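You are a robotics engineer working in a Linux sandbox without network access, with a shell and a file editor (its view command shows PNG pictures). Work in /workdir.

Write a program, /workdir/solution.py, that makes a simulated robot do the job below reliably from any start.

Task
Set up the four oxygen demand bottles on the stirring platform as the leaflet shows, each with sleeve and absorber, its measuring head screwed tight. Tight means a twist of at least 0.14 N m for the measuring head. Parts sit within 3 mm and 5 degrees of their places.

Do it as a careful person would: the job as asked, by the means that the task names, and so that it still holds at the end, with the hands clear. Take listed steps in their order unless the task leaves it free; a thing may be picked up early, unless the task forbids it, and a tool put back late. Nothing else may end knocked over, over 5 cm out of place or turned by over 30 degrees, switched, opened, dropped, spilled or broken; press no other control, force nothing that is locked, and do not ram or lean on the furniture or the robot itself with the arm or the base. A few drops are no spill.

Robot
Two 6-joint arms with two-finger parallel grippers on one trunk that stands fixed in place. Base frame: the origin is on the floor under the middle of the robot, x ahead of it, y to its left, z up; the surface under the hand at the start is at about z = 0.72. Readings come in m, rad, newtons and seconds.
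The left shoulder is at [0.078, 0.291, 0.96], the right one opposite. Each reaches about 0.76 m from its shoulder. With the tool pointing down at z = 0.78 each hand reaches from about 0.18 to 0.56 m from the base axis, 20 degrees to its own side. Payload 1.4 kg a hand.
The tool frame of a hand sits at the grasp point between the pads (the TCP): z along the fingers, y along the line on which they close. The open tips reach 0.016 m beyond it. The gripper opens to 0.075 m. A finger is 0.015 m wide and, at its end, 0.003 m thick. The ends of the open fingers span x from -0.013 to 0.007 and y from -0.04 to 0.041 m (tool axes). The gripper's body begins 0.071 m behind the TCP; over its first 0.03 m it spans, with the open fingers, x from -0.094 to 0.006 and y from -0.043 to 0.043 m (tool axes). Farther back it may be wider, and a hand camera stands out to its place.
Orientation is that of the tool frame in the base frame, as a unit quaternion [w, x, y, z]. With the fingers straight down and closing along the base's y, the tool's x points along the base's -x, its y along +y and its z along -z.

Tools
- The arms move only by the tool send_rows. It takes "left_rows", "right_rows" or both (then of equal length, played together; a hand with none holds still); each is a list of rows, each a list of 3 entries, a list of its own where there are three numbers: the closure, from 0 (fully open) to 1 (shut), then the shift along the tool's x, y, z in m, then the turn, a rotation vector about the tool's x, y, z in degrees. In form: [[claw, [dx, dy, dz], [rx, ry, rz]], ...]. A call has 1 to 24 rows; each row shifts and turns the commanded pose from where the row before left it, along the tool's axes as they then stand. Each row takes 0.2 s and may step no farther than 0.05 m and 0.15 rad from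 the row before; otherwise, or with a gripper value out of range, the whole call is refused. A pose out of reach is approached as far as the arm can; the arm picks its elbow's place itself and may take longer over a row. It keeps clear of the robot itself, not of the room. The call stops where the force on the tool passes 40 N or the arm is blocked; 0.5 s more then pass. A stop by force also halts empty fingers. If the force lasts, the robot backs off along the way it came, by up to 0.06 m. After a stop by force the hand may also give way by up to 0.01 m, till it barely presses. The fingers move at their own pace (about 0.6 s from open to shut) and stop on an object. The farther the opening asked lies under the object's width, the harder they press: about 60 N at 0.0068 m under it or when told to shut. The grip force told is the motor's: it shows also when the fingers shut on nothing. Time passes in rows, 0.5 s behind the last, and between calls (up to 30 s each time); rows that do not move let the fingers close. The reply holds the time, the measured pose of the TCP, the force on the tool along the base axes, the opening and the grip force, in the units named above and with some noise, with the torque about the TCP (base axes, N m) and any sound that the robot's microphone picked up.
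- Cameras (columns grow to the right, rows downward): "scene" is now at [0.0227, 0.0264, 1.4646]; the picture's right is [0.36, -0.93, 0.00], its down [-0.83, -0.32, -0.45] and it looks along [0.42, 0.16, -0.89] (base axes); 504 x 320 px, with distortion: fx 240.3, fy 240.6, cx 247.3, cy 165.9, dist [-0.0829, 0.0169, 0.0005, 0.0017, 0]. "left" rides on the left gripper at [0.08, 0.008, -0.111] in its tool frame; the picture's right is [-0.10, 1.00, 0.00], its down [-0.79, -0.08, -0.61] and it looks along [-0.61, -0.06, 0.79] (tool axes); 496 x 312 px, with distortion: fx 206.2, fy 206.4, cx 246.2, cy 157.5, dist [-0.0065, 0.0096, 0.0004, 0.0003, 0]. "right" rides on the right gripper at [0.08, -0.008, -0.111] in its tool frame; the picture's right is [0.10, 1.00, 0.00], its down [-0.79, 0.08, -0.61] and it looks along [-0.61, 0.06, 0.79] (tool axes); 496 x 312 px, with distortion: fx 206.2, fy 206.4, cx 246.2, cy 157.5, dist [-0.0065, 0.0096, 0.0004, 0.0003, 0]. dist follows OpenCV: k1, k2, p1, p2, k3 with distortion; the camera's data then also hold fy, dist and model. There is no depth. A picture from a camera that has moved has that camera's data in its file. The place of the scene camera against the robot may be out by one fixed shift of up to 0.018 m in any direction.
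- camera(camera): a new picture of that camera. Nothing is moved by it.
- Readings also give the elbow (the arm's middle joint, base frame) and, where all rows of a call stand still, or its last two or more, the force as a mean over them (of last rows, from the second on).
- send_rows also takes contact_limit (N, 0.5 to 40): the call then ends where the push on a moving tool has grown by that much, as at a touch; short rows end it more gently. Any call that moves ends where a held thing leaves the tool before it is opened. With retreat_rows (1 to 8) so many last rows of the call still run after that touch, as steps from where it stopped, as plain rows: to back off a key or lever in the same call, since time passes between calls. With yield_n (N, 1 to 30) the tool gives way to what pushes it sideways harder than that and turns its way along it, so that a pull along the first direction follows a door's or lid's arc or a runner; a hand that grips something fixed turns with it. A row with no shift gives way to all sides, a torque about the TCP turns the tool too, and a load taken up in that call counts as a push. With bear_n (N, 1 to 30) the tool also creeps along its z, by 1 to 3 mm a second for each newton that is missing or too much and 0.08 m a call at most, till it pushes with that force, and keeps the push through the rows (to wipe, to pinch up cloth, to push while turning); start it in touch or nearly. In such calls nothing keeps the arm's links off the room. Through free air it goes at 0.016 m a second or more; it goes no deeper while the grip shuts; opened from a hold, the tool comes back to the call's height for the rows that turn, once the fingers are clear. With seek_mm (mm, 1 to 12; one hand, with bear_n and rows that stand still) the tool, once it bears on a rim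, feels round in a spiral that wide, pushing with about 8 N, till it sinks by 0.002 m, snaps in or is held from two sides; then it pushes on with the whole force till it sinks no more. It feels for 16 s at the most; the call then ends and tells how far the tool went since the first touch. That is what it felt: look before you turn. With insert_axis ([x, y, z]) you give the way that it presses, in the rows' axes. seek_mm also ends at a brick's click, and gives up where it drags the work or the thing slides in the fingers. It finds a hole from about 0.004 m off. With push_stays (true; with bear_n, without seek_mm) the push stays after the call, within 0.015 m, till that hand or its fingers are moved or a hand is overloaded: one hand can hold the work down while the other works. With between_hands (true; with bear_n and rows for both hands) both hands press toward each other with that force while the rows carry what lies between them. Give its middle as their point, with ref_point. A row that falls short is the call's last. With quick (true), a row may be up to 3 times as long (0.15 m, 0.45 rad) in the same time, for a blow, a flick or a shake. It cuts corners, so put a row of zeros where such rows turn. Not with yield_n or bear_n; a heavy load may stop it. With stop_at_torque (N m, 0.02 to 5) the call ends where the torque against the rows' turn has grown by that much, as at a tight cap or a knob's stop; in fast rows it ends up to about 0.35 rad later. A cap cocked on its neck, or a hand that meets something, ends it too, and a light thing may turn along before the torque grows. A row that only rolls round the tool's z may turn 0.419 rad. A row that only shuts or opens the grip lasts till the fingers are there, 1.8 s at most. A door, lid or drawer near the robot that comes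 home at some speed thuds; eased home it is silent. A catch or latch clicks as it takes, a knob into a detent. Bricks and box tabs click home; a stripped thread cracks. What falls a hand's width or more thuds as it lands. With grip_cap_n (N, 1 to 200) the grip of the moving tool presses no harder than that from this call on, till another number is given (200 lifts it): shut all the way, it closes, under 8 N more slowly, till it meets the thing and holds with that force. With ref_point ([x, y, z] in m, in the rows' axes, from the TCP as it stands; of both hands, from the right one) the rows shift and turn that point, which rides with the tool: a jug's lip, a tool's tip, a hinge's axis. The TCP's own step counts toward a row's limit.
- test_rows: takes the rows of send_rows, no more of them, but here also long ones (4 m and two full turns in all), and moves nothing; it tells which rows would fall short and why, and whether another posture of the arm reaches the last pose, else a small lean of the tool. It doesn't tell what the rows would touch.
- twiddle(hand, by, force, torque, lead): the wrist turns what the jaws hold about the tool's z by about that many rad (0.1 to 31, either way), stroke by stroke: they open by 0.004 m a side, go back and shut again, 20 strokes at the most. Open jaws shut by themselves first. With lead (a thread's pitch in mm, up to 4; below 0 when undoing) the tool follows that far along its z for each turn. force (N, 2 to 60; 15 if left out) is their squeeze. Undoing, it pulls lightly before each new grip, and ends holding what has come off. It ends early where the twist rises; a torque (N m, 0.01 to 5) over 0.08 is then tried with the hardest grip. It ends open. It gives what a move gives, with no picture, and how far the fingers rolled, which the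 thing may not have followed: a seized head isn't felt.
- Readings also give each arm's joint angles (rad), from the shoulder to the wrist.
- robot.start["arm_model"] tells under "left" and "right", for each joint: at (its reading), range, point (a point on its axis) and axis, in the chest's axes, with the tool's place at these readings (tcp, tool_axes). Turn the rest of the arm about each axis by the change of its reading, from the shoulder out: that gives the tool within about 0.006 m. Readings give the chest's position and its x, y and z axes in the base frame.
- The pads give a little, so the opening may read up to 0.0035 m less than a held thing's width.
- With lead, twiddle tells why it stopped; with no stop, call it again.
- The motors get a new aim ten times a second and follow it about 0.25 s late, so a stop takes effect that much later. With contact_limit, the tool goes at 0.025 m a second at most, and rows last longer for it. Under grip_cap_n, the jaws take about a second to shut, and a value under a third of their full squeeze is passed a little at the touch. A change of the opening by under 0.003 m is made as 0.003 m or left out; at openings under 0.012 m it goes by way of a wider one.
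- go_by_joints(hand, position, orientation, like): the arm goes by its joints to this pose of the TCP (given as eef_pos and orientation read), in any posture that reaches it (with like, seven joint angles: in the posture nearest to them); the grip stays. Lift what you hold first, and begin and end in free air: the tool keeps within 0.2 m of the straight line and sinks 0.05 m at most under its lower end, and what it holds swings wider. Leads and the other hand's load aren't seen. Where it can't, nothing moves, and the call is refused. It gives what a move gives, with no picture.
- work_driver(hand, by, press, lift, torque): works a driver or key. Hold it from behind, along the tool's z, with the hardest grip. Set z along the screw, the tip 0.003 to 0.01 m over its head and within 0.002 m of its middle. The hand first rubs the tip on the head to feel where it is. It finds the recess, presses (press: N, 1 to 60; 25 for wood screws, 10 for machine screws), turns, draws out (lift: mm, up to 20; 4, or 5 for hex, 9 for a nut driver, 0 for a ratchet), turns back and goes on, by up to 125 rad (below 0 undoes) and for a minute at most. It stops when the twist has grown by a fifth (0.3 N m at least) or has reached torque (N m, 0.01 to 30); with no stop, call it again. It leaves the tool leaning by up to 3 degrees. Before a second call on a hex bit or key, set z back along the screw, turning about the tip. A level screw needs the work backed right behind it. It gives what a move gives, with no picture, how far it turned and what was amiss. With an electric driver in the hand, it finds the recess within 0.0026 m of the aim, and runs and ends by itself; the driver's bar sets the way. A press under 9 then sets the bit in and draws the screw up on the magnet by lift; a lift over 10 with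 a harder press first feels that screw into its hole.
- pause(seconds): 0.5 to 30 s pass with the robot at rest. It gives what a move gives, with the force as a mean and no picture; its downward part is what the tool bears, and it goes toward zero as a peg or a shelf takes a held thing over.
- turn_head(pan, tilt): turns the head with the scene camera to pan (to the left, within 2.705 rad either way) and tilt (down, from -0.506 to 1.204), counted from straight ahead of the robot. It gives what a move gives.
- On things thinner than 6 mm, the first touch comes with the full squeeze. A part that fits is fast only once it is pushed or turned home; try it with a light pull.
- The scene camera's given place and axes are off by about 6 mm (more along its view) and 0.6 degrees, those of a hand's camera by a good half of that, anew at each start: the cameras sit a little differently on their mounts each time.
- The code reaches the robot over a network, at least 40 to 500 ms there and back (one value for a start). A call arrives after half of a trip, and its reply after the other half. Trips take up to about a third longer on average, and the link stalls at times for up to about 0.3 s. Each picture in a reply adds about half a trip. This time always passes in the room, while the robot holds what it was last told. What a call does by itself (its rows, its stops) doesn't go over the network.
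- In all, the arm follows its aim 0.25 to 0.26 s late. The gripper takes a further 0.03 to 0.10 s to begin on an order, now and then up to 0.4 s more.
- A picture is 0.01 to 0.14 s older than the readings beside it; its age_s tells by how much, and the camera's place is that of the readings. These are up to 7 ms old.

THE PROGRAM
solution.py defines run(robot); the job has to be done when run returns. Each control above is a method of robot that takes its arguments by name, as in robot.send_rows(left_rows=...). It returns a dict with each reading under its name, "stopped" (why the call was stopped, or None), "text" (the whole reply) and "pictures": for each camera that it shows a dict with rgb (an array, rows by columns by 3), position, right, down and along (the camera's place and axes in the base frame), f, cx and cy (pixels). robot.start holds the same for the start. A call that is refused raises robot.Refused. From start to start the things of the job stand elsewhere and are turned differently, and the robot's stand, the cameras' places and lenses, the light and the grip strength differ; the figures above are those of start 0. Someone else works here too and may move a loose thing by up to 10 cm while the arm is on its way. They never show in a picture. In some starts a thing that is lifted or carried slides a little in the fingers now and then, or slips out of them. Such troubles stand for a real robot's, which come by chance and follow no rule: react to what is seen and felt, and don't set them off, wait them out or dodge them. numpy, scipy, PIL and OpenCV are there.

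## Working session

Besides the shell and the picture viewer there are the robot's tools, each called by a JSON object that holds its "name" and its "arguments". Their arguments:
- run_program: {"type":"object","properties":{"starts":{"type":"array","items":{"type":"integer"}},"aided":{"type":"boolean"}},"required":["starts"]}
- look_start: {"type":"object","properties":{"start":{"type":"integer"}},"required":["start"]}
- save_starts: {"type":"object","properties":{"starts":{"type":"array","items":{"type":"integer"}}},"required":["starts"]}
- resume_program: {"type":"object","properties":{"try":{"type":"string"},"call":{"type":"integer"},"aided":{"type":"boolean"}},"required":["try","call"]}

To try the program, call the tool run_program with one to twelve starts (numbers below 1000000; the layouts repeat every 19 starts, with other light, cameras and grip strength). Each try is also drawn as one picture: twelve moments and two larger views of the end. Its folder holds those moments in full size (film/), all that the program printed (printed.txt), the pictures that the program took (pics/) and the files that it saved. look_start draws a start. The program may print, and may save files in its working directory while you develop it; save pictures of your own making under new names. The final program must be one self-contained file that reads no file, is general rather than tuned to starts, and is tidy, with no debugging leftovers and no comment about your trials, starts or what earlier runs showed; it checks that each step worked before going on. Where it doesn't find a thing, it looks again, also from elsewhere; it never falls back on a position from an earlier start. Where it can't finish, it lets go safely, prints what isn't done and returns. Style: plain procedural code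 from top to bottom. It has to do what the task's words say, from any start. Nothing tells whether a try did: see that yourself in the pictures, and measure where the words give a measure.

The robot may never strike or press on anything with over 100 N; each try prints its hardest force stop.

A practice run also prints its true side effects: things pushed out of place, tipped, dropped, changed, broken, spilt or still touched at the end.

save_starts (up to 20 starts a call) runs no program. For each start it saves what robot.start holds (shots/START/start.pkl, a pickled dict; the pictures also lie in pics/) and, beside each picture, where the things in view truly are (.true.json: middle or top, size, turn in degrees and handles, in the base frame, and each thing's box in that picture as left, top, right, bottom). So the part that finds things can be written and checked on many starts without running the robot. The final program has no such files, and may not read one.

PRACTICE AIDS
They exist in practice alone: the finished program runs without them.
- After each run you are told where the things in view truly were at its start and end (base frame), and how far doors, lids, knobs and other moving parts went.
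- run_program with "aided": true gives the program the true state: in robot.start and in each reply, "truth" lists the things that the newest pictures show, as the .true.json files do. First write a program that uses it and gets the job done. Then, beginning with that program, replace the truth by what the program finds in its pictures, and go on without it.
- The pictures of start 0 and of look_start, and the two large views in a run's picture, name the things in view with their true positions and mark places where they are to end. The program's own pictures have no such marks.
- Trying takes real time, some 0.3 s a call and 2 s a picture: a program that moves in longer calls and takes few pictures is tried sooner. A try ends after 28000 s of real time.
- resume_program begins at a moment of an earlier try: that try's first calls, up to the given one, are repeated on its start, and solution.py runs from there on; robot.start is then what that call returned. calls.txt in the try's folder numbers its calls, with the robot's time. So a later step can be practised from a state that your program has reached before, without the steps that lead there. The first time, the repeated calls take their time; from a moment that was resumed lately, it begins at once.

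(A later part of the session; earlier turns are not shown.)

{"name": "run_program", "arguments": {"starts": [1000,1001,1002,1003,1004,1005,1006,1007,1008,1009], "aided": true}}

```text
start 1000: the program ran to its end; ended at 7 s after 6 calls; force stops 0; side effects: none; picture: runs/021_start1000/film.png
truly, at the start (base frame, m): stirring platform middle [0.486, 0.203, 0.741], turned -90.0 degrees; oxygen demand bottle middle [0.674, 0.5, 0.782], turned -40.0 degrees; rubber sleeve middle [0.56, 0.492, 0.743], turned 177.0 degrees; absorber capsule middle [0.279, 0.128, 0.752], turned -89.0 degrees; oxygen demand bottle middle [0.43, 0.721, 0.782], turned 143.0 degrees; rubber sleeve middle [0.592, 0.216, 0.743], turned -29.0 degrees; absorber capsule middle [0.279, 0.086, 0.752], turned -89.0 degrees; oxygen demand bottle middle [0.41, 0.621, 0.782], turned 106.0 degrees; rubber sleeve middle [0.335, 0.597, 0.743], turned 102.0 degrees; absorber capsule middle [0.28, 0.044, 0.752], turned -89.0 degrees; oxygen demand bottle middle [0.451, 0.5, 0.782], turned -19.0 degrees; rubber sleeve middle [0.375, 0.377, 0.743], turned -28.0 degrees; absorber capsule middle [0.281, 0.002, 0.752], turned -89.0 degrees; measuring head middle [0.348, -0.144, 0.747], turned 47.0 degrees; measuring head middle [0.376, 0.056, 0.747], turned -48.0 degrees; measuring head middle [0.61, -0.184, 0.747], turned 167.0 degrees
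truly, at the end (base frame, m): stirring platform middle [0.486, 0.203, 0.741], turned -90.0 degrees; oxygen demand bottle middle [0.674, 0.5, 0.782], turned -40.0 degrees; rubber sleeve middle [0.56, 0.492, 0.743], turned 177.0 degrees; absorber capsule middle [0.279, 0.128, 0.752], turned -89.0 degrees; oxygen demand bottle middle [0.43, 0.721, 0.782], turned 143.0 degrees; rubber sleeve middle [0.592, 0.216, 0.743], turned -29.0 degrees; absorber capsule middle [0.279, 0.086, 0.752], turned -89.0 degrees; oxygen demand bottle middle [0.41, 0.621, 0.782], turned 106.0 degrees; rubber sleeve middle [0.335, 0.597, 0.743], turned 102.0 degrees; absorber capsule middle [0.28, 0.044, 0.752], turned -89.0 degrees; oxygen demand bottle middle [0.451, 0.5, 0.782], turned -19.0 degrees; rubber sleeve middle [0.375, 0.377, 0.743], turned -28.0 degrees; absorber capsule middle [0.281, 0.002, 0.752], turned -89.0 degrees; measuring head middle [0.348, -0.144, 0.747], turned 47.0 degrees; measuring head middle [0.376, 0.056, 0.747], turned -48.0 degrees; measuring head middle [0.61, -0.184, 0.747], turned 167.0 degrees
Traceback (most recent call last):
  File "solution.py", line 1115, in run
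    dev_main(Tap(robot))
    ~~~~~~~~^^^^^^^^^^^^
  File "solution.py", line 1126, in dev_main
    wake_up(robot);survey()
                   ~~~~~~^^
  File "solution.py", line 1043, in survey
    views = [digest(view)]
             ~~~~~~^^^^^^
  File "solution.py", line 1092, in outer
    r = inner(*a, **k)
  File "solution.py", line 659, in digest
    for thing in things * view['trusted']:
                 ~~~~~~~^~~~~~~~~~~~~~~~~
TypeError: can't multiply sequence by non-int of type 'numpy.bool'

calls 6 cpu 1

start 1001: the program ran to its end; ended at 6 s after 6 calls; force stops 0; side effects: none; picture: runs/021_start1001/film.png
truly, at the start (base frame, m): stirring platform middle [0.39, 0.172, 0.741], turned -95.0 degrees; oxygen demand bottle middle [0.453, 0.608, 0.782], turned 159.0 degrees; rubber sleeve middle [0.266, 0.215, 0.743], turned -77.0 degrees; absorber capsule middle [0.272, 0.143, 0.752], turned -106.0 degrees; oxygen demand bottle middle [0.429, 0.456, 0.782], turned 60.0 degrees; rubber sleeve middle [0.548, 0.41, 0.743], turned 13.0 degrees; absorber capsule middle [0.26, 0.103, 0.752], turned -106.0 degrees; oxygen demand bottle middle [0.327, 0.562, 0.782], turned -116.0 degrees; rubber sleeve middle [0.202, 0.286, 0.743], turned 100.0 degrees; absorber capsule middle [0.249, 0.062, 0.752], turned -106.0 degrees; oxygen demand bottle middle [0.637, 0.506, 0.782], turned 165.0 degrees; rubber sleeve middle [0.51, 0.111, 0.743], turned 133.0 degrees; absorber capsule middle [0.237, 0.022, 0.752], turned -106.0 degrees; measuring head middle [0.28, -0.098, 0.747], turned 95.0 degrees; measuring head middle [0.521, 0.032, 0.747], turned -83.0 degrees; measuring head middle [0.481, -0.075, 0.747], turned -62.0 degrees
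truly, at the end (base frame, m): stirring platform middle [0.39, 0.172, 0.741], turned -95.0 degrees; oxygen demand bottle middle [0.453, 0.608, 0.782], turned 159.0 degrees; rubber sleeve middle [0.266, 0.215, 0.743], turned -77.0 degrees; absorber capsule middle [0.272, 0.143, 0.752], turned -106.0 degrees; oxygen demand bottle middle [0.429, 0.456, 0.782], turned 60.0 degrees; rubber sleeve middle [0.548, 0.41, 0.743], turned 13.0 degrees; absorber capsule middle [0.26, 0.103, 0.752], turned -106.0 degrees; oxygen demand bottle middle [0.327, 0.562, 0.782], turned -116.0 degrees; rubber sleeve middle [0.202, 0.286, 0.743], turned 100.0 degrees; absorber capsule middle [0.249, 0.062, 0.752], turned -106.0 degrees; oxygen demand bottle middle [0.637, 0.506, 0.782], turned 165.0 degrees; rubber sleeve middle [0.51, 0.111, 0.743], turned 133.0 degrees; absorber capsule middle [0.237, 0.022, 0.752], turned -106.0 degrees; measuring head middle [0.28, -0.098, 0.747], turned 95.0 degrees; measuring head middle [0.521, 0.032, 0.747], turned -83.0 degrees; measuring head middle [0.481, -0.075, 0.747], turned -62.0 degrees
Traceback (most recent call last):
  File "solution.py", line 1115, in run
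    dev_main(Tap(robot))
    ~~~~~~~~^^^^^^^^^^^^
  File "solution.py", line 1126, in dev_main
    wake_up(robot);survey()
                   ~~~~~~^^
  File "solution.py", line 1043, in survey
    views = [digest(view)]
             ~~~~~~^^^^^^
  File "solution.py", line 1092, in outer
    r = inner(*a, **k)
  File "solution.py", line 659, in digest
    for thing in things * view['trusted']:
                 ~~~~~~~^~~~~~~~~~~~~~~~~
TypeError: can't multiply sequence by non-int of type 'numpy.bool'

calls 6 cpu 1

start 1002: the program ran to its end; ended at 6 s after 6 calls; force stops 0; side effects: none; picture: runs/021_start1002/film.png
truly, at the start (base frame, m): stirring platform middle [0.412, 0.202, 0.741], turned -87.0 degrees; oxygen demand bottle middle [0.224, 0.582, 0.782], turned 147.0 degrees; rubber sleeve middle [0.389, 0.425, 0.743], turned -146.0 degrees; absorber capsule middle [0.293, 0.148, 0.752], turned -106.0 degrees; oxygen demand bottle middle [0.506, 0.471, 0.782], turned -179.0 degrees; rubber sleeve middle [0.248, 0.226, 0.743], turned 71.0 degrees; absorber capsule middle [0.281, 0.108, 0.752], turned -106.0 degrees; oxygen demand bottle middle [0.414, 0.501, 0.782], turned -173.0 degrees; rubber sleeve middle [0.294, 0.348, 0.743], turned 59.0 degrees; absorber capsule middle [0.27, 0.068, 0.752], turned -106.0 degrees; oxygen demand bottle middle [0.51, 0.632, 0.782], turned -179.0 degrees; rubber sleeve middle [0.531, 0.316, 0.743], turned -131.0 degrees; absorber capsule middle [0.258, 0.027, 0.752], turned -106.0 degrees; measuring head middle [0.389, -0.049, 0.747], turned -67.0 degrees; measuring head middle [0.3, -0.079, 0.747], turned -56.0 degrees; measuring head middle [0.528, -0.151, 0.747], turned -177.0 degrees
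truly, at the end (base frame, m): stirring platform middle [0.412, 0.202, 0.741], turned -87.0 degrees; oxygen demand bottle middle [0.224, 0.582, 0.782], turned 147.0 degrees; rubber sleeve middle [0.389, 0.425, 0.743], turned -146.0 degrees; absorber capsule middle [0.293, 0.148, 0.752], turned -106.0 degrees; oxygen demand bottle middle [0.506, 0.471, 0.782], turned -179.0 degrees; rubber sleeve middle [0.248, 0.226, 0.743], turned 71.0 degrees; absorber capsule middle [0.281, 0.108, 0.752], turned -106.0 degrees; oxygen demand bottle middle [0.414, 0.501, 0.782], turned -173.0 degrees; rubber sleeve middle [0.294, 0.348, 0.743], turned 59.0 degrees; absorber capsule middle [0.27, 0.068, 0.752], turned -106.0 degrees; oxygen demand bottle middle [0.51, 0.632, 0.782], turned -179.0 degrees; rubber sleeve middle [0.531, 0.316, 0.743], turned -131.0 degrees; absorber capsule middle [0.258, 0.027, 0.752], turned -106.0 degrees; measuring head middle [0.389, -0.049, 0.747], turned -67.0 degrees; measuring head middle [0.3, -0.079, 0.747], turned -56.0 degrees; measuring head middle [0.528, -0.151, 0.747], turned -177.0 degrees
Traceback (most recent call last):
  File "solution.py", line 1115, in run
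    dev_main(Tap(robot))
    ~~~~~~~~^^^^^^^^^^^^
  File "solution.py", line 1126, in dev_main
    wake_up(robot);survey()
                   ~~~~~~^^
  File "solution.py", line 1043, in survey
    views = [digest(view)]
             ~~~~~~^^^^^^
  File "solution.py", line 1092, in outer
    r = inner(*a, **k)
  File "solution.py", line 659, in digest
    for thing in things * view['trusted']:
                 ~~~~~~~^~~~~~~~~~~~~~~~~
TypeError: can't multiply sequence by non-int of type 'numpy.bool'

calls 6 cpu 1

start 1003: the program ran to its end; ended at 7 s after 6 calls; force stops 0; side effects: none; picture: runs/021_start1003/film.png
truly, at the start (base frame, m): stirring platform middle [0.519, 0.051, 0.741], turned 93.0 degrees; oxygen demand bottle middle [0.474, 0.534, 0.782], turned 151.0 degrees; rubber sleeve middle [0.291, 0.227, 0.743], turned 76.0 degrees; absorber capsule middle [0.311, 0.068, 0.752], turned -79.0 degrees; oxygen demand bottle middle [0.357, 0.58, 0.782], turned 151.0 degrees; rubber sleeve middle [0.31, 0.362, 0.743], turned 152.0 degrees; absorber capsule middle [0.319, 0.027, 0.752], turned -79.0 degrees; oxygen demand bottle middle [0.447, 0.356, 0.782], turned 121.0 degrees; rubber sleeve middle [0.442, 0.425, 0.743], turned 3.0 degrees; absorber capsule middle [0.327, -0.014, 0.752], turned -79.0 degrees; oxygen demand bottle middle [0.753, 0.453, 0.782], turned 95.0 degrees; rubber sleeve middle [0.548, 0.375, 0.743], turned 6.0 degrees; absorber capsule middle [0.334, -0.055, 0.752], turned -79.0 degrees; measuring head middle [0.556, -0.209, 0.747], turned -80.0 degrees; measuring head middle [0.402, -0.189, 0.747], turned -46.0 degrees; measuring head middle [0.63, -0.045, 0.747], turned -10.0 degrees
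truly, at the end (base frame, m): stirring platform middle [0.519, 0.051, 0.741], turned 93.0 degrees; oxygen demand bottle middle [0.474, 0.534, 0.782], turned 151.0 degrees; rubber sleeve middle [0.291, 0.227, 0.743], turned 76.0 degrees; oxygen demand bottle middle [0.357, 0.58, 0.782], turned 151.0 degrees; rubber sleeve middle [0.31, 0.362, 0.743], turned 152.0 degrees; oxygen demand bottle middle [0.447, 0.356, 0.782], turned 121.0 degrees; rubber sleeve middle [0.442, 0.425, 0.743], turned 3.0 degrees; oxygen demand bottle middle [0.753, 0.453, 0.782], turned 95.0 degrees; rubber sleeve middle [0.548, 0.375, 0.743], turned 6.0 degrees; absorber capsule middle [0.334, -0.055, 0.752], turned -79.0 degrees; measuring head middle [0.556, -0.209, 0.747], turned -80.0 degrees; measuring head middle [0.402, -0.189, 0.747], turned -46.0 degrees; measuring head middle [0.63, -0.045, 0.747], turned -10.0 degrees; measuring head middle [0.349, -0.282, 0.747], turned -172.0 degrees
Traceback (most recent call last):
  File "solution.py", line 1115, in run
    dev_main(Tap(robot))
    ~~~~~~~~^^^^^^^^^^^^
  File "solution.py", line 1126, in dev_main
    wake_up(robot);survey()
                   ~~~~~~^^
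  File "solution.py", line 1043, in survey
    views = [digest(view)]
             ~~~~~~^^^^^^
  File "solution.py", line 1092, in outer
    r = inner(*a, **k)
  File "solution.py", line 659, in digest
    for thing in things * view['trusted']:
                 ~~~~~~~^~~~~~~~~~~~~~~~~
TypeError: can't multiply sequence by non-int of type 'numpy.bool'

calls 6 cpu 1

start 1004: the program ran to its end; ended at 6 s after 6 calls; force stops 0; side effects: none; picture: runs/021_start1004/film.png
truly, at the start (base frame, m): stirring platform middle [0.481, -0.009, 0.741], turned 75.0 degrees; oxygen demand bottle middle [0.545, 0.344, 0.782], turned 169.0 degrees; rubber sleeve middle [0.254, 0.144, 0.743], turned 138.0 degrees; absorber capsule middle [0.315, 0.067, 0.752], turned -86.0 degrees; oxygen demand bottle middle [0.397, 0.243, 0.782], turned 76.0 degrees; rubber sleeve middle [0.385, 0.35, 0.743], turned -152.0 degrees; absorber capsule middle [0.317, 0.025, 0.752], turned -86.0 degrees; oxygen demand bottle middle [0.463, 0.473, 0.782], turned 139.0 degrees; rubber sleeve middle [0.353, 0.409, 0.743], turned -81.0 degrees; absorber capsule middle [0.32, -0.017, 0.752], turned -86.0 degrees; oxygen demand bottle middle [0.498, 0.564, 0.782], turned 80.0 degrees; rubber sleeve middle [0.575, 0.25, 0.743], turned -88.0 degrees; absorber capsule middle [0.323, -0.059, 0.752], turned -86.0 degrees; measuring head middle [0.313, -0.336, 0.747], turned 166.0 degrees; measuring head middle [0.305, -0.253, 0.747], turned 151.0 degrees; measuring head middle [0.714, -0.195, 0.747], turned -129.0 degrees
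truly, at the end (base frame, m): stirring platform middle [0.481, -0.009, 0.741], turned 75.0 degrees; oxygen demand bottle middle [0.545, 0.344, 0.782], turned 169.0 degrees; rubber sleeve middle [0.254, 0.144, 0.743], turned 138.0 degrees; absorber capsule middle [0.315, 0.067, 0.752], turned -86.0 degrees; oxygen demand bottle middle [0.397, 0.243, 0.782], turned 76.0 degrees; rubber sleeve middle [0.385, 0.35, 0.743], turned -152.0 degrees; absorber capsule middle [0.317, 0.025, 0.752], turned -86.0 degrees; oxygen demand bottle middle [0.463, 0.473, 0.782], turned 139.0 degrees; rubber sleeve middle [0.353, 0.409, 0.743], turned -81.0 degrees; absorber capsule middle [0.32, -0.017, 0.752], turned -86.0 degrees; oxygen demand bottle middle [0.498, 0.564, 0.782], turned 80.0 degrees; rubber sleeve middle [0.575, 0.25, 0.743], turned -88.0 degrees; absorber capsule middle [0.323, -0.059, 0.752], turned -86.0 degrees; measuring head middle [0.313, -0.336, 0.747], turned 166.0 degrees; measuring head middle [0.305, -0.253, 0.747], turned 151.0 degrees; measuring head middle [0.714, -0.195, 0.747], turned -129.0 degrees
Traceback (most recent call last):
  File "solution.py", line 1115, in run
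    dev_main(Tap(robot))
    ~~~~~~~~^^^^^^^^^^^^
  File "solution.py", line 1126, in dev_main
    wake_up(robot);survey()
                   ~~~~~~^^
  File "solution.py", line 1043, in survey
    views = [digest(view)]
             ~~~~~~^^^^^^
  File "solution.py", line 1092, in outer
    r = inner(*a, **k)
  File "solution.py", line 659, in digest
    for thing in things * view['trusted']:
                 ~~~~~~~^~~~~~~~~~~~~~~~~
TypeError: can't multiply sequence by non-int of type 'numpy.bool'

calls 6 cpu 1

start 1005: the program ran to its end; ended at 6 s after 6 calls; force stops 0; side effects: none; picture: runs/021_start1005/film.png
truly, at the start (base frame, m): stirring platform middle [0.426, 0.115, 0.741], turned -90.0 degrees; oxygen demand bottle middle [0.359, 0.423, 0.782], turned 116.0 degrees; rubber sleeve middle [0.347, 0.338, 0.743], turned -25.0 degrees; absorber capsule middle [0.267, 0.109, 0.752], turned -87.0 degrees; oxygen demand bottle middle [0.24, 0.451, 0.782], turned 58.0 degrees; rubber sleeve middle [0.206, 0.07, 0.743], turned -18.0 degrees; absorber capsule middle [0.269, 0.067, 0.752], turned -87.0 degrees; oxygen demand bottle middle [0.436, 0.62, 0.782], turned 88.0 degrees; rubber sleeve middle [0.334, -0.165, 0.743], turned -49.0 degrees; absorber capsule middle [0.271, 0.025, 0.752], turned -87.0 degrees; oxygen demand bottle middle [0.5, 0.403, 0.782], turned -61.0 degrees; rubber sleeve middle [0.334, 0.168, 0.743], turned -82.0 degrees; absorber capsule middle [0.273, -0.017, 0.752], turned -87.0 degrees; measuring head middle [0.522, -0.123, 0.747], turned -62.0 degrees; measuring head middle [0.411, -0.143, 0.747], turned 154.0 degrees; measuring head middle [0.381, -0.274, 0.747], turned 8.0 degrees
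truly, at the end (base frame, m): stirring platform middle [0.426, 0.115, 0.741], turned -90.0 degrees; oxygen demand bottle middle [0.359, 0.423, 0.782], turned 116.0 degrees; rubber sleeve middle [0.347, 0.338, 0.743], turned -25.0 degrees; absorber capsule middle [0.267, 0.109, 0.752], turned -87.0 degrees; oxygen demand bottle middle [0.24, 0.451, 0.782], turned 58.0 degrees; rubber sleeve middle [0.206, 0.07, 0.743], turned -18.0 degrees; absorber capsule middle [0.269, 0.067, 0.752], turned -87.0 degrees; oxygen demand bottle middle [0.436, 0.62, 0.782], turned 88.0 degrees; rubber sleeve middle [0.334, -0.165, 0.743], turned -49.0 degrees; oxygen demand bottle middle [0.5, 0.403, 0.782], turned -61.0 degrees; rubber sleeve middle [0.334, 0.168, 0.743], turned -82.0 degrees; absorber capsule middle [0.273, -0.017, 0.752], turned -87.0 degrees; measuring head middle [0.522, -0.123, 0.747], turned -62.0 degrees; measuring head middle [0.411, -0.143, 0.747], turned 154.0 degrees; measuring head middle [0.381, -0.274, 0.747], turned 8.0 degrees; measuring head middle [0.228, -0.098, 0.747], turned -92.0 degrees
Traceback (most recent call last):
  File "solution.py", line 1115, in run
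    dev_main(Tap(robot))
    ~~~~~~~~^^^^^^^^^^^^
  File "solution.py", line 1126, in dev_main
    wake_up(robot);survey()
                   ~~~~~~^^
  File "solution.py", line 1043, in survey
    views = [digest(view)]
             ~~~~~~^^^^^^
  File "solution.py", line 1092, in outer
    r = inner(*a, **k)
  File "solution.py", line 659, in digest
    for thing in things * view['trusted']:
                 ~~~~~~~^~~~~~~~~~~~~~~~~
TypeError: can't multiply sequence by non-int of type 'numpy.bool'

calls 6 cpu 1

start 1006: the program ran to its end; ended at 6 s after 6 calls; force stops 0; side effects: none; picture: runs/021_start1006/film.png
truly, at the start (base frame, m): stirring platform middle [0.488, 0.252, 0.741], turned 125.0 degrees; oxygen demand bottle middle [0.208, 0.467, 0.782], turned -148.0 degrees; rubber sleeve middle [0.238, 0.345, 0.743], turned 73.0 degrees; absorber capsule middle [0.34, 0.024, 0.752], turned -20.0 degrees; oxygen demand bottle middle [0.301, 0.419, 0.782], turned 47.0 degrees; rubber sleeve middle [0.227, 0.282, 0.743], turned 121.0 degrees; absorber capsule middle [0.38, 0.009, 0.752], turned -20.0 degrees; oxygen demand bottle middle [0.278, 0.544, 0.782], turned 70.0 degrees; rubber sleeve middle [0.447, 0.08, 0.743], turned -117.0 degrees; absorber capsule middle [0.419, -0.006, 0.752], turned -20.0 degrees; oxygen demand bottle middle [0.126, 0.521, 0.782], turned 74.0 degrees; rubber sleeve middle [0.194, 0.17, 0.743], turned 106.0 degrees; absorber capsule middle [0.459, -0.02, 0.752], turned -20.0 degrees; measuring head middle [0.524, -0.122, 0.747], turned -95.0 degrees; measuring head middle [0.629, -0.144, 0.747], turned 23.0 degrees; measuring head middle [0.698, 0.003, 0.747], turned 96.0 degrees
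truly, at the end (base frame, m): stirring platform middle [0.488, 0.252, 0.741], turned 125.0 degrees; oxygen demand bottle middle [0.208, 0.467, 0.782], turned -148.0 degrees; rubber sleeve middle [0.238, 0.345, 0.743], turned 73.0 degrees; absorber capsule middle [0.34, 0.024, 0.752], turned -20.0 degrees; oxygen demand bottle middle [0.301, 0.419, 0.782], turned 47.0 degrees; rubber sleeve middle [0.227, 0.282, 0.743], turned 121.0 degrees; absorber capsule middle [0.38, 0.009, 0.752], turned -20.0 degrees; oxygen demand bottle middle [0.278, 0.544, 0.782], turned 70.0 degrees; rubber sleeve middle [0.447, 0.08, 0.743], turned -117.0 degrees; absorber capsule middle [0.419, -0.006, 0.752], turned -20.0 degrees; oxygen demand bottle middle [0.126, 0.521, 0.782], turned 74.0 degrees; rubber sleeve middle [0.194, 0.17, 0.743], turned 106.0 degrees; absorber capsule middle [0.459, -0.02, 0.752], turned -20.0 degrees; measuring head middle [0.524, -0.122, 0.747], turned -95.0 degrees; measuring head middle [0.629, -0.144, 0.747], turned 23.0 degrees; measuring head middle [0.698, 0.003, 0.747], turned 96.0 degrees
Traceback (most recent call last):
  File "solution.py", line 1115, in run
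    dev_main(Tap(robot))
    ~~~~~~~~^^^^^^^^^^^^
  File "solution.py", line 1126, in dev_main
    wake_up(robot);survey()
                   ~~~~~~^^
  File "solution.py", line 1043, in survey
    views = [digest(view)]
             ~~~~~~^^^^^^
  File "solution.py", line 1092, in outer
    r = inner(*a, **k)
  File "solution.py", line 659, in digest
    for thing in things * view['trusted']:
                 ~~~~~~~^~~~~~~~~~~~~~~~~
TypeError: can't multiply sequence by non-int of type 'numpy.bool'

calls 6 cpu 1

start 1007: the program ran to its end; ended at 6 s after 6 calls; force stops 0; side effects: none; picture: runs/021_start1007/film.png
truly, at the start (base frame, m): stirring platform middle [0.564, 0.13, 0.741], turned -86.0 degrees; oxygen demand bottle middle [0.642, 0.442, 0.782], turned 9.0 degrees; rubber sleeve middle [0.463, 0.381, 0.743], turned -30.0 degrees; absorber capsule middle [0.38, 0.062, 0.752], turned -62.0 degrees; oxygen demand bottle middle [0.633, 0.61, 0.782], turned 112.0 degrees; rubber sleeve middle [0.517, 0.396, 0.743], turned -96.0 degrees; absorber capsule middle [0.399, 0.025, 0.752], turned -62.0 degrees; oxygen demand bottle middle [0.502, 0.515, 0.782], turned -10.0 degrees; rubber sleeve middle [0.608, 0.364, 0.743], turned -72.0 degrees; absorber capsule middle [0.419, -0.012, 0.752], turned -62.0 degrees; oxygen demand bottle middle [0.364, 0.433, 0.782], turned 98.0 degrees; rubber sleeve middle [0.486, -0.123, 0.743], turned 152.0 degrees; absorber capsule middle [0.438, -0.049, 0.752], turned -62.0 degrees; measuring head middle [0.31, -0.121, 0.747], turned 170.0 degrees; measuring head middle [0.362, -0.212, 0.747], turned -86.0 degrees; measuring head middle [0.757, -0.218, 0.747], turned 129.0 degrees
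truly, at the end (base frame, m): stirring platform middle [0.564, 0.13, 0.741], turned -86.0 degrees; oxygen demand bottle middle [0.642, 0.442, 0.782], turned 9.0 degrees; rubber sleeve middle [0.463, 0.381, 0.743], turned -30.0 degrees; absorber capsule middle [0.38, 0.062, 0.752], turned -62.0 degrees; oxygen demand bottle middle [0.633, 0.61, 0.782], turned 112.0 degrees; rubber sleeve middle [0.517, 0.396, 0.743], turned -96.0 degrees; absorber capsule middle [0.399, 0.025, 0.752], turned -62.0 degrees; oxygen demand bottle middle [0.502, 0.515, 0.782], turned -10.0 degrees; rubber sleeve middle [0.608, 0.364, 0.743], turned -72.0 degrees; absorber capsule middle [0.419, -0.012, 0.752], turned -62.0 degrees; oxygen demand bottle middle [0.364, 0.433, 0.782], turned 98.0 degrees; rubber sleeve middle [0.486, -0.123, 0.743], turned 152.0 degrees; absorber capsule middle [0.438, -0.049, 0.752], turned -62.0 degrees; measuring head middle [0.31, -0.121, 0.747], turned 170.0 degrees; measuring head middle [0.362, -0.212, 0.747], turned -86.0 degrees; measuring head middle [0.757, -0.218, 0.747], turned 129.0 degrees
Traceback (most recent call last):
  File "solution.py", line 1115, in run
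    dev_main(Tap(robot))
    ~~~~~~~~^^^^^^^^^^^^
  File "solution.py", line 1126, in dev_main
    wake_up(robot);survey()
                   ~~~~~~^^
  File "solution.py", line 1043, in survey
    views = [digest(view)]
             ~~~~~~^^^^^^
  File "solution.py", line 1092, in outer
    r = inner(*a, **k)
  File "solution.py", line 659, in digest
    for thing in things * view['trusted']:
                 ~~~~~~~^~~~~~~~~~~~~~~~~
TypeError: can't multiply sequence by non-int of type 'numpy.bool'

calls 6 cpu 1

start 1008: the program ran to its end; ended at 6 s after 6 calls; force stops 0; side effects: none; picture: runs/021_start1008/film.png
truly, at the start (base frame, m): stirring platform middle [0.452, 0.236, 0.741], turned -96.0 degrees; oxygen demand bottle middle [0.588, 0.207, 0.782], turned 88.0 degrees; rubber sleeve middle [0.247, 0.451, 0.743], turned 159.0 degrees; absorber capsule middle [0.324, 0.146, 0.752], turned -90.0 degrees; oxygen demand bottle middle [0.507, 0.679, 0.782], turned 178.0 degrees; rubber sleeve middle [0.332, 0.608, 0.743], turned -163.0 degrees; absorber capsule middle [0.324, 0.104, 0.752], turned -90.0 degrees; oxygen demand bottle middle [0.435, 0.584, 0.782], turned 16.0 degrees; rubber sleeve middle [0.486, 0.512, 0.743], turned 64.0 degrees; absorber capsule middle [0.323, 0.062, 0.752], turned -90.0 degrees; oxygen demand bottle middle [0.577, 0.543, 0.782], turned -159.0 degrees; rubber sleeve middle [0.323, 0.547, 0.743], turned -12.0 degrees; absorber capsule middle [0.323, 0.02, 0.752], turned -90.0 degrees; measuring head middle [0.597, -0.028, 0.747], turned 31.0 degrees; measuring head middle [0.468, -0.037, 0.747], turned -41.0 degrees; measuring head middle [0.489, -0.197, 0.747], turned -15.0 degrees
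truly, at the end (base frame, m): stirring platform middle [0.452, 0.236, 0.741], turned -96.0 degrees; oxygen demand bottle middle [0.588, 0.207, 0.782], turned 88.0 degrees; rubber sleeve middle [0.247, 0.451, 0.743], turned 159.0 degrees; absorber capsule middle [0.324, 0.146, 0.752], turned -90.0 degrees; oxygen demand bottle middle [0.507, 0.679, 0.782], turned 178.0 degrees; rubber sleeve middle [0.332, 0.608, 0.743], turned -163.0 degrees; absorber capsule middle [0.324, 0.104, 0.752], turned -90.0 degrees; oxygen demand bottle middle [0.435, 0.584, 0.782], turned 16.0 degrees; rubber sleeve middle [0.486, 0.512, 0.743], turned 64.0 degrees; absorber capsule middle [0.323, 0.062, 0.752], turned -90.0 degrees; oxygen demand bottle middle [0.577, 0.543, 0.782], turned -159.0 degrees; rubber sleeve middle [0.323, 0.547, 0.743], turned -12.0 degrees; absorber capsule middle [0.323, 0.02, 0.752], turned -90.0 degrees; measuring head middle [0.597, -0.028, 0.747], turned 31.0 degrees; measuring head middle [0.468, -0.037, 0.747], turned -41.0 degrees; measuring head middle [0.489, -0.197, 0.747], turned -15.0 degrees
Traceback (most recent call last):
  File "solution.py", line 1115, in run
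    dev_main(Tap(robot))
    ~~~~~~~~^^^^^^^^^^^^
  File "solution.py", line 1126, in dev_main
    wake_up(robot);survey()
                   ~~~~~~^^
  File "solution.py", line 1043, in survey
    views = [digest(view)]
             ~~~~~~^^^^^^
  File "solution.py", line 1092, in outer
    r = inner(*a, **k)
  File "solution.py", line 659, in digest
    for thing in things * view['trusted']:
                 ~~~~~~~^~~~~~~~~~~~~~~~~
TypeError: can't multiply sequence by non-int of type 'numpy.bool'

calls 6 cpu 1

start 1009: the program ran to its end; ended at 5 s after 6 calls; force stops 0; side effects: none; picture: runs/021_start1009/film.png
truly, at the start (base frame, m): stirring platform middle [0.613, 0.06, 0.741], turned -105.0 degrees; oxygen demand bottle middle [0.356, 0.366, 0.782], turned -92.0 degrees; rubber sleeve middle [0.699, 0.316, 0.743], turned -42.0 degrees; absorber capsule middle [0.459, 0.005, 0.752], turned -120.0 degrees; oxygen demand bottle middle [0.742, 0.402, 0.782], turned 26.0 degrees; rubber sleeve middle [0.566, 0.334, 0.743], turned 141.0 degrees; absorber capsule middle [0.438, -0.031, 0.752], turned -120.0 degrees; oxygen demand bottle middle [0.442, 0.517, 0.782], turned 34.0 degrees; rubber sleeve middle [0.444, 0.403, 0.743], turned 122.0 degrees; absorber capsule middle [0.416, -0.067, 0.752], turned -120.0 degrees; oxygen demand bottle middle [0.779, 0.504, 0.782], turned -79.0 degrees; rubber sleeve middle [0.477, 0.071, 0.743], turned -2.0 degrees; absorber capsule middle [0.395, -0.103, 0.752], turned -120.0 degrees; measuring head middle [0.54, -0.211, 0.747], turned 61.0 degrees; measuring head middle [0.719, -0.225, 0.747], turned -2.0 degrees; measuring head middle [0.418, -0.24, 0.747], turned 163.0 degrees
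truly, at the end (base frame, m): stirring platform middle [0.613, 0.06, 0.741], turned -105.0 degrees; oxygen demand bottle middle [0.356, 0.366, 0.782], turned -92.0 degrees; rubber sleeve middle [0.699, 0.316, 0.743], turned -42.0 degrees; absorber capsule middle [0.459, 0.005, 0.752], turned -120.0 degrees; oxygen demand bottle middle [0.742, 0.402, 0.782], turned 26.0 degrees; rubber sleeve middle [0.566, 0.334, 0.743], turned 141.0 degrees; absorber capsule middle [0.438, -0.031, 0.752], turned -120.0 degrees; oxygen demand bottle middle [0.442, 0.517, 0.782], turned 34.0 degrees; rubber sleeve middle [0.444, 0.403, 0.743], turned 122.0 degrees; absorber capsule middle [0.416, -0.067, 0.752], turned -120.0 degrees; oxygen demand bottle middle [0.779, 0.504, 0.782], turned -79.0 degrees; rubber sleeve middle [0.477, 0.071, 0.743], turned -2.0 degrees; absorber capsule middle [0.395, -0.103, 0.752], turned -120.0 degrees; measuring head middle [0.54, -0.211, 0.747], turned 61.0 degrees; measuring head middle [0.719, -0.225, 0.747], turned -2.0 degrees; measuring head middle [0.418, -0.24, 0.747], turned 163.0 degrees
Traceback (most recent call last):
  File "solution.py", line 1115, in run
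    dev_main(Tap(robot))
    ~~~~~~~~^^^^^^^^^^^^
  File "solution.py", line 1126, in dev_main
    wake_up(robot);survey()
                   ~~~~~~^^
  File "solution.py", line 1043, in survey
    views = [digest(view)]
             ~~~~~~^^^^^^
  File "solution.py", line 1092, in outer
    r = inner(*a, **k)
  File "solution.py", line 659, in digest
    for thing in things * view['trusted']:
                 ~~~~~~~^~~~~~~~~~~~~~~~~
TypeError: can't multiply sequence by non-int of type 'numpy.bool'

calls 6 cpu 1
```

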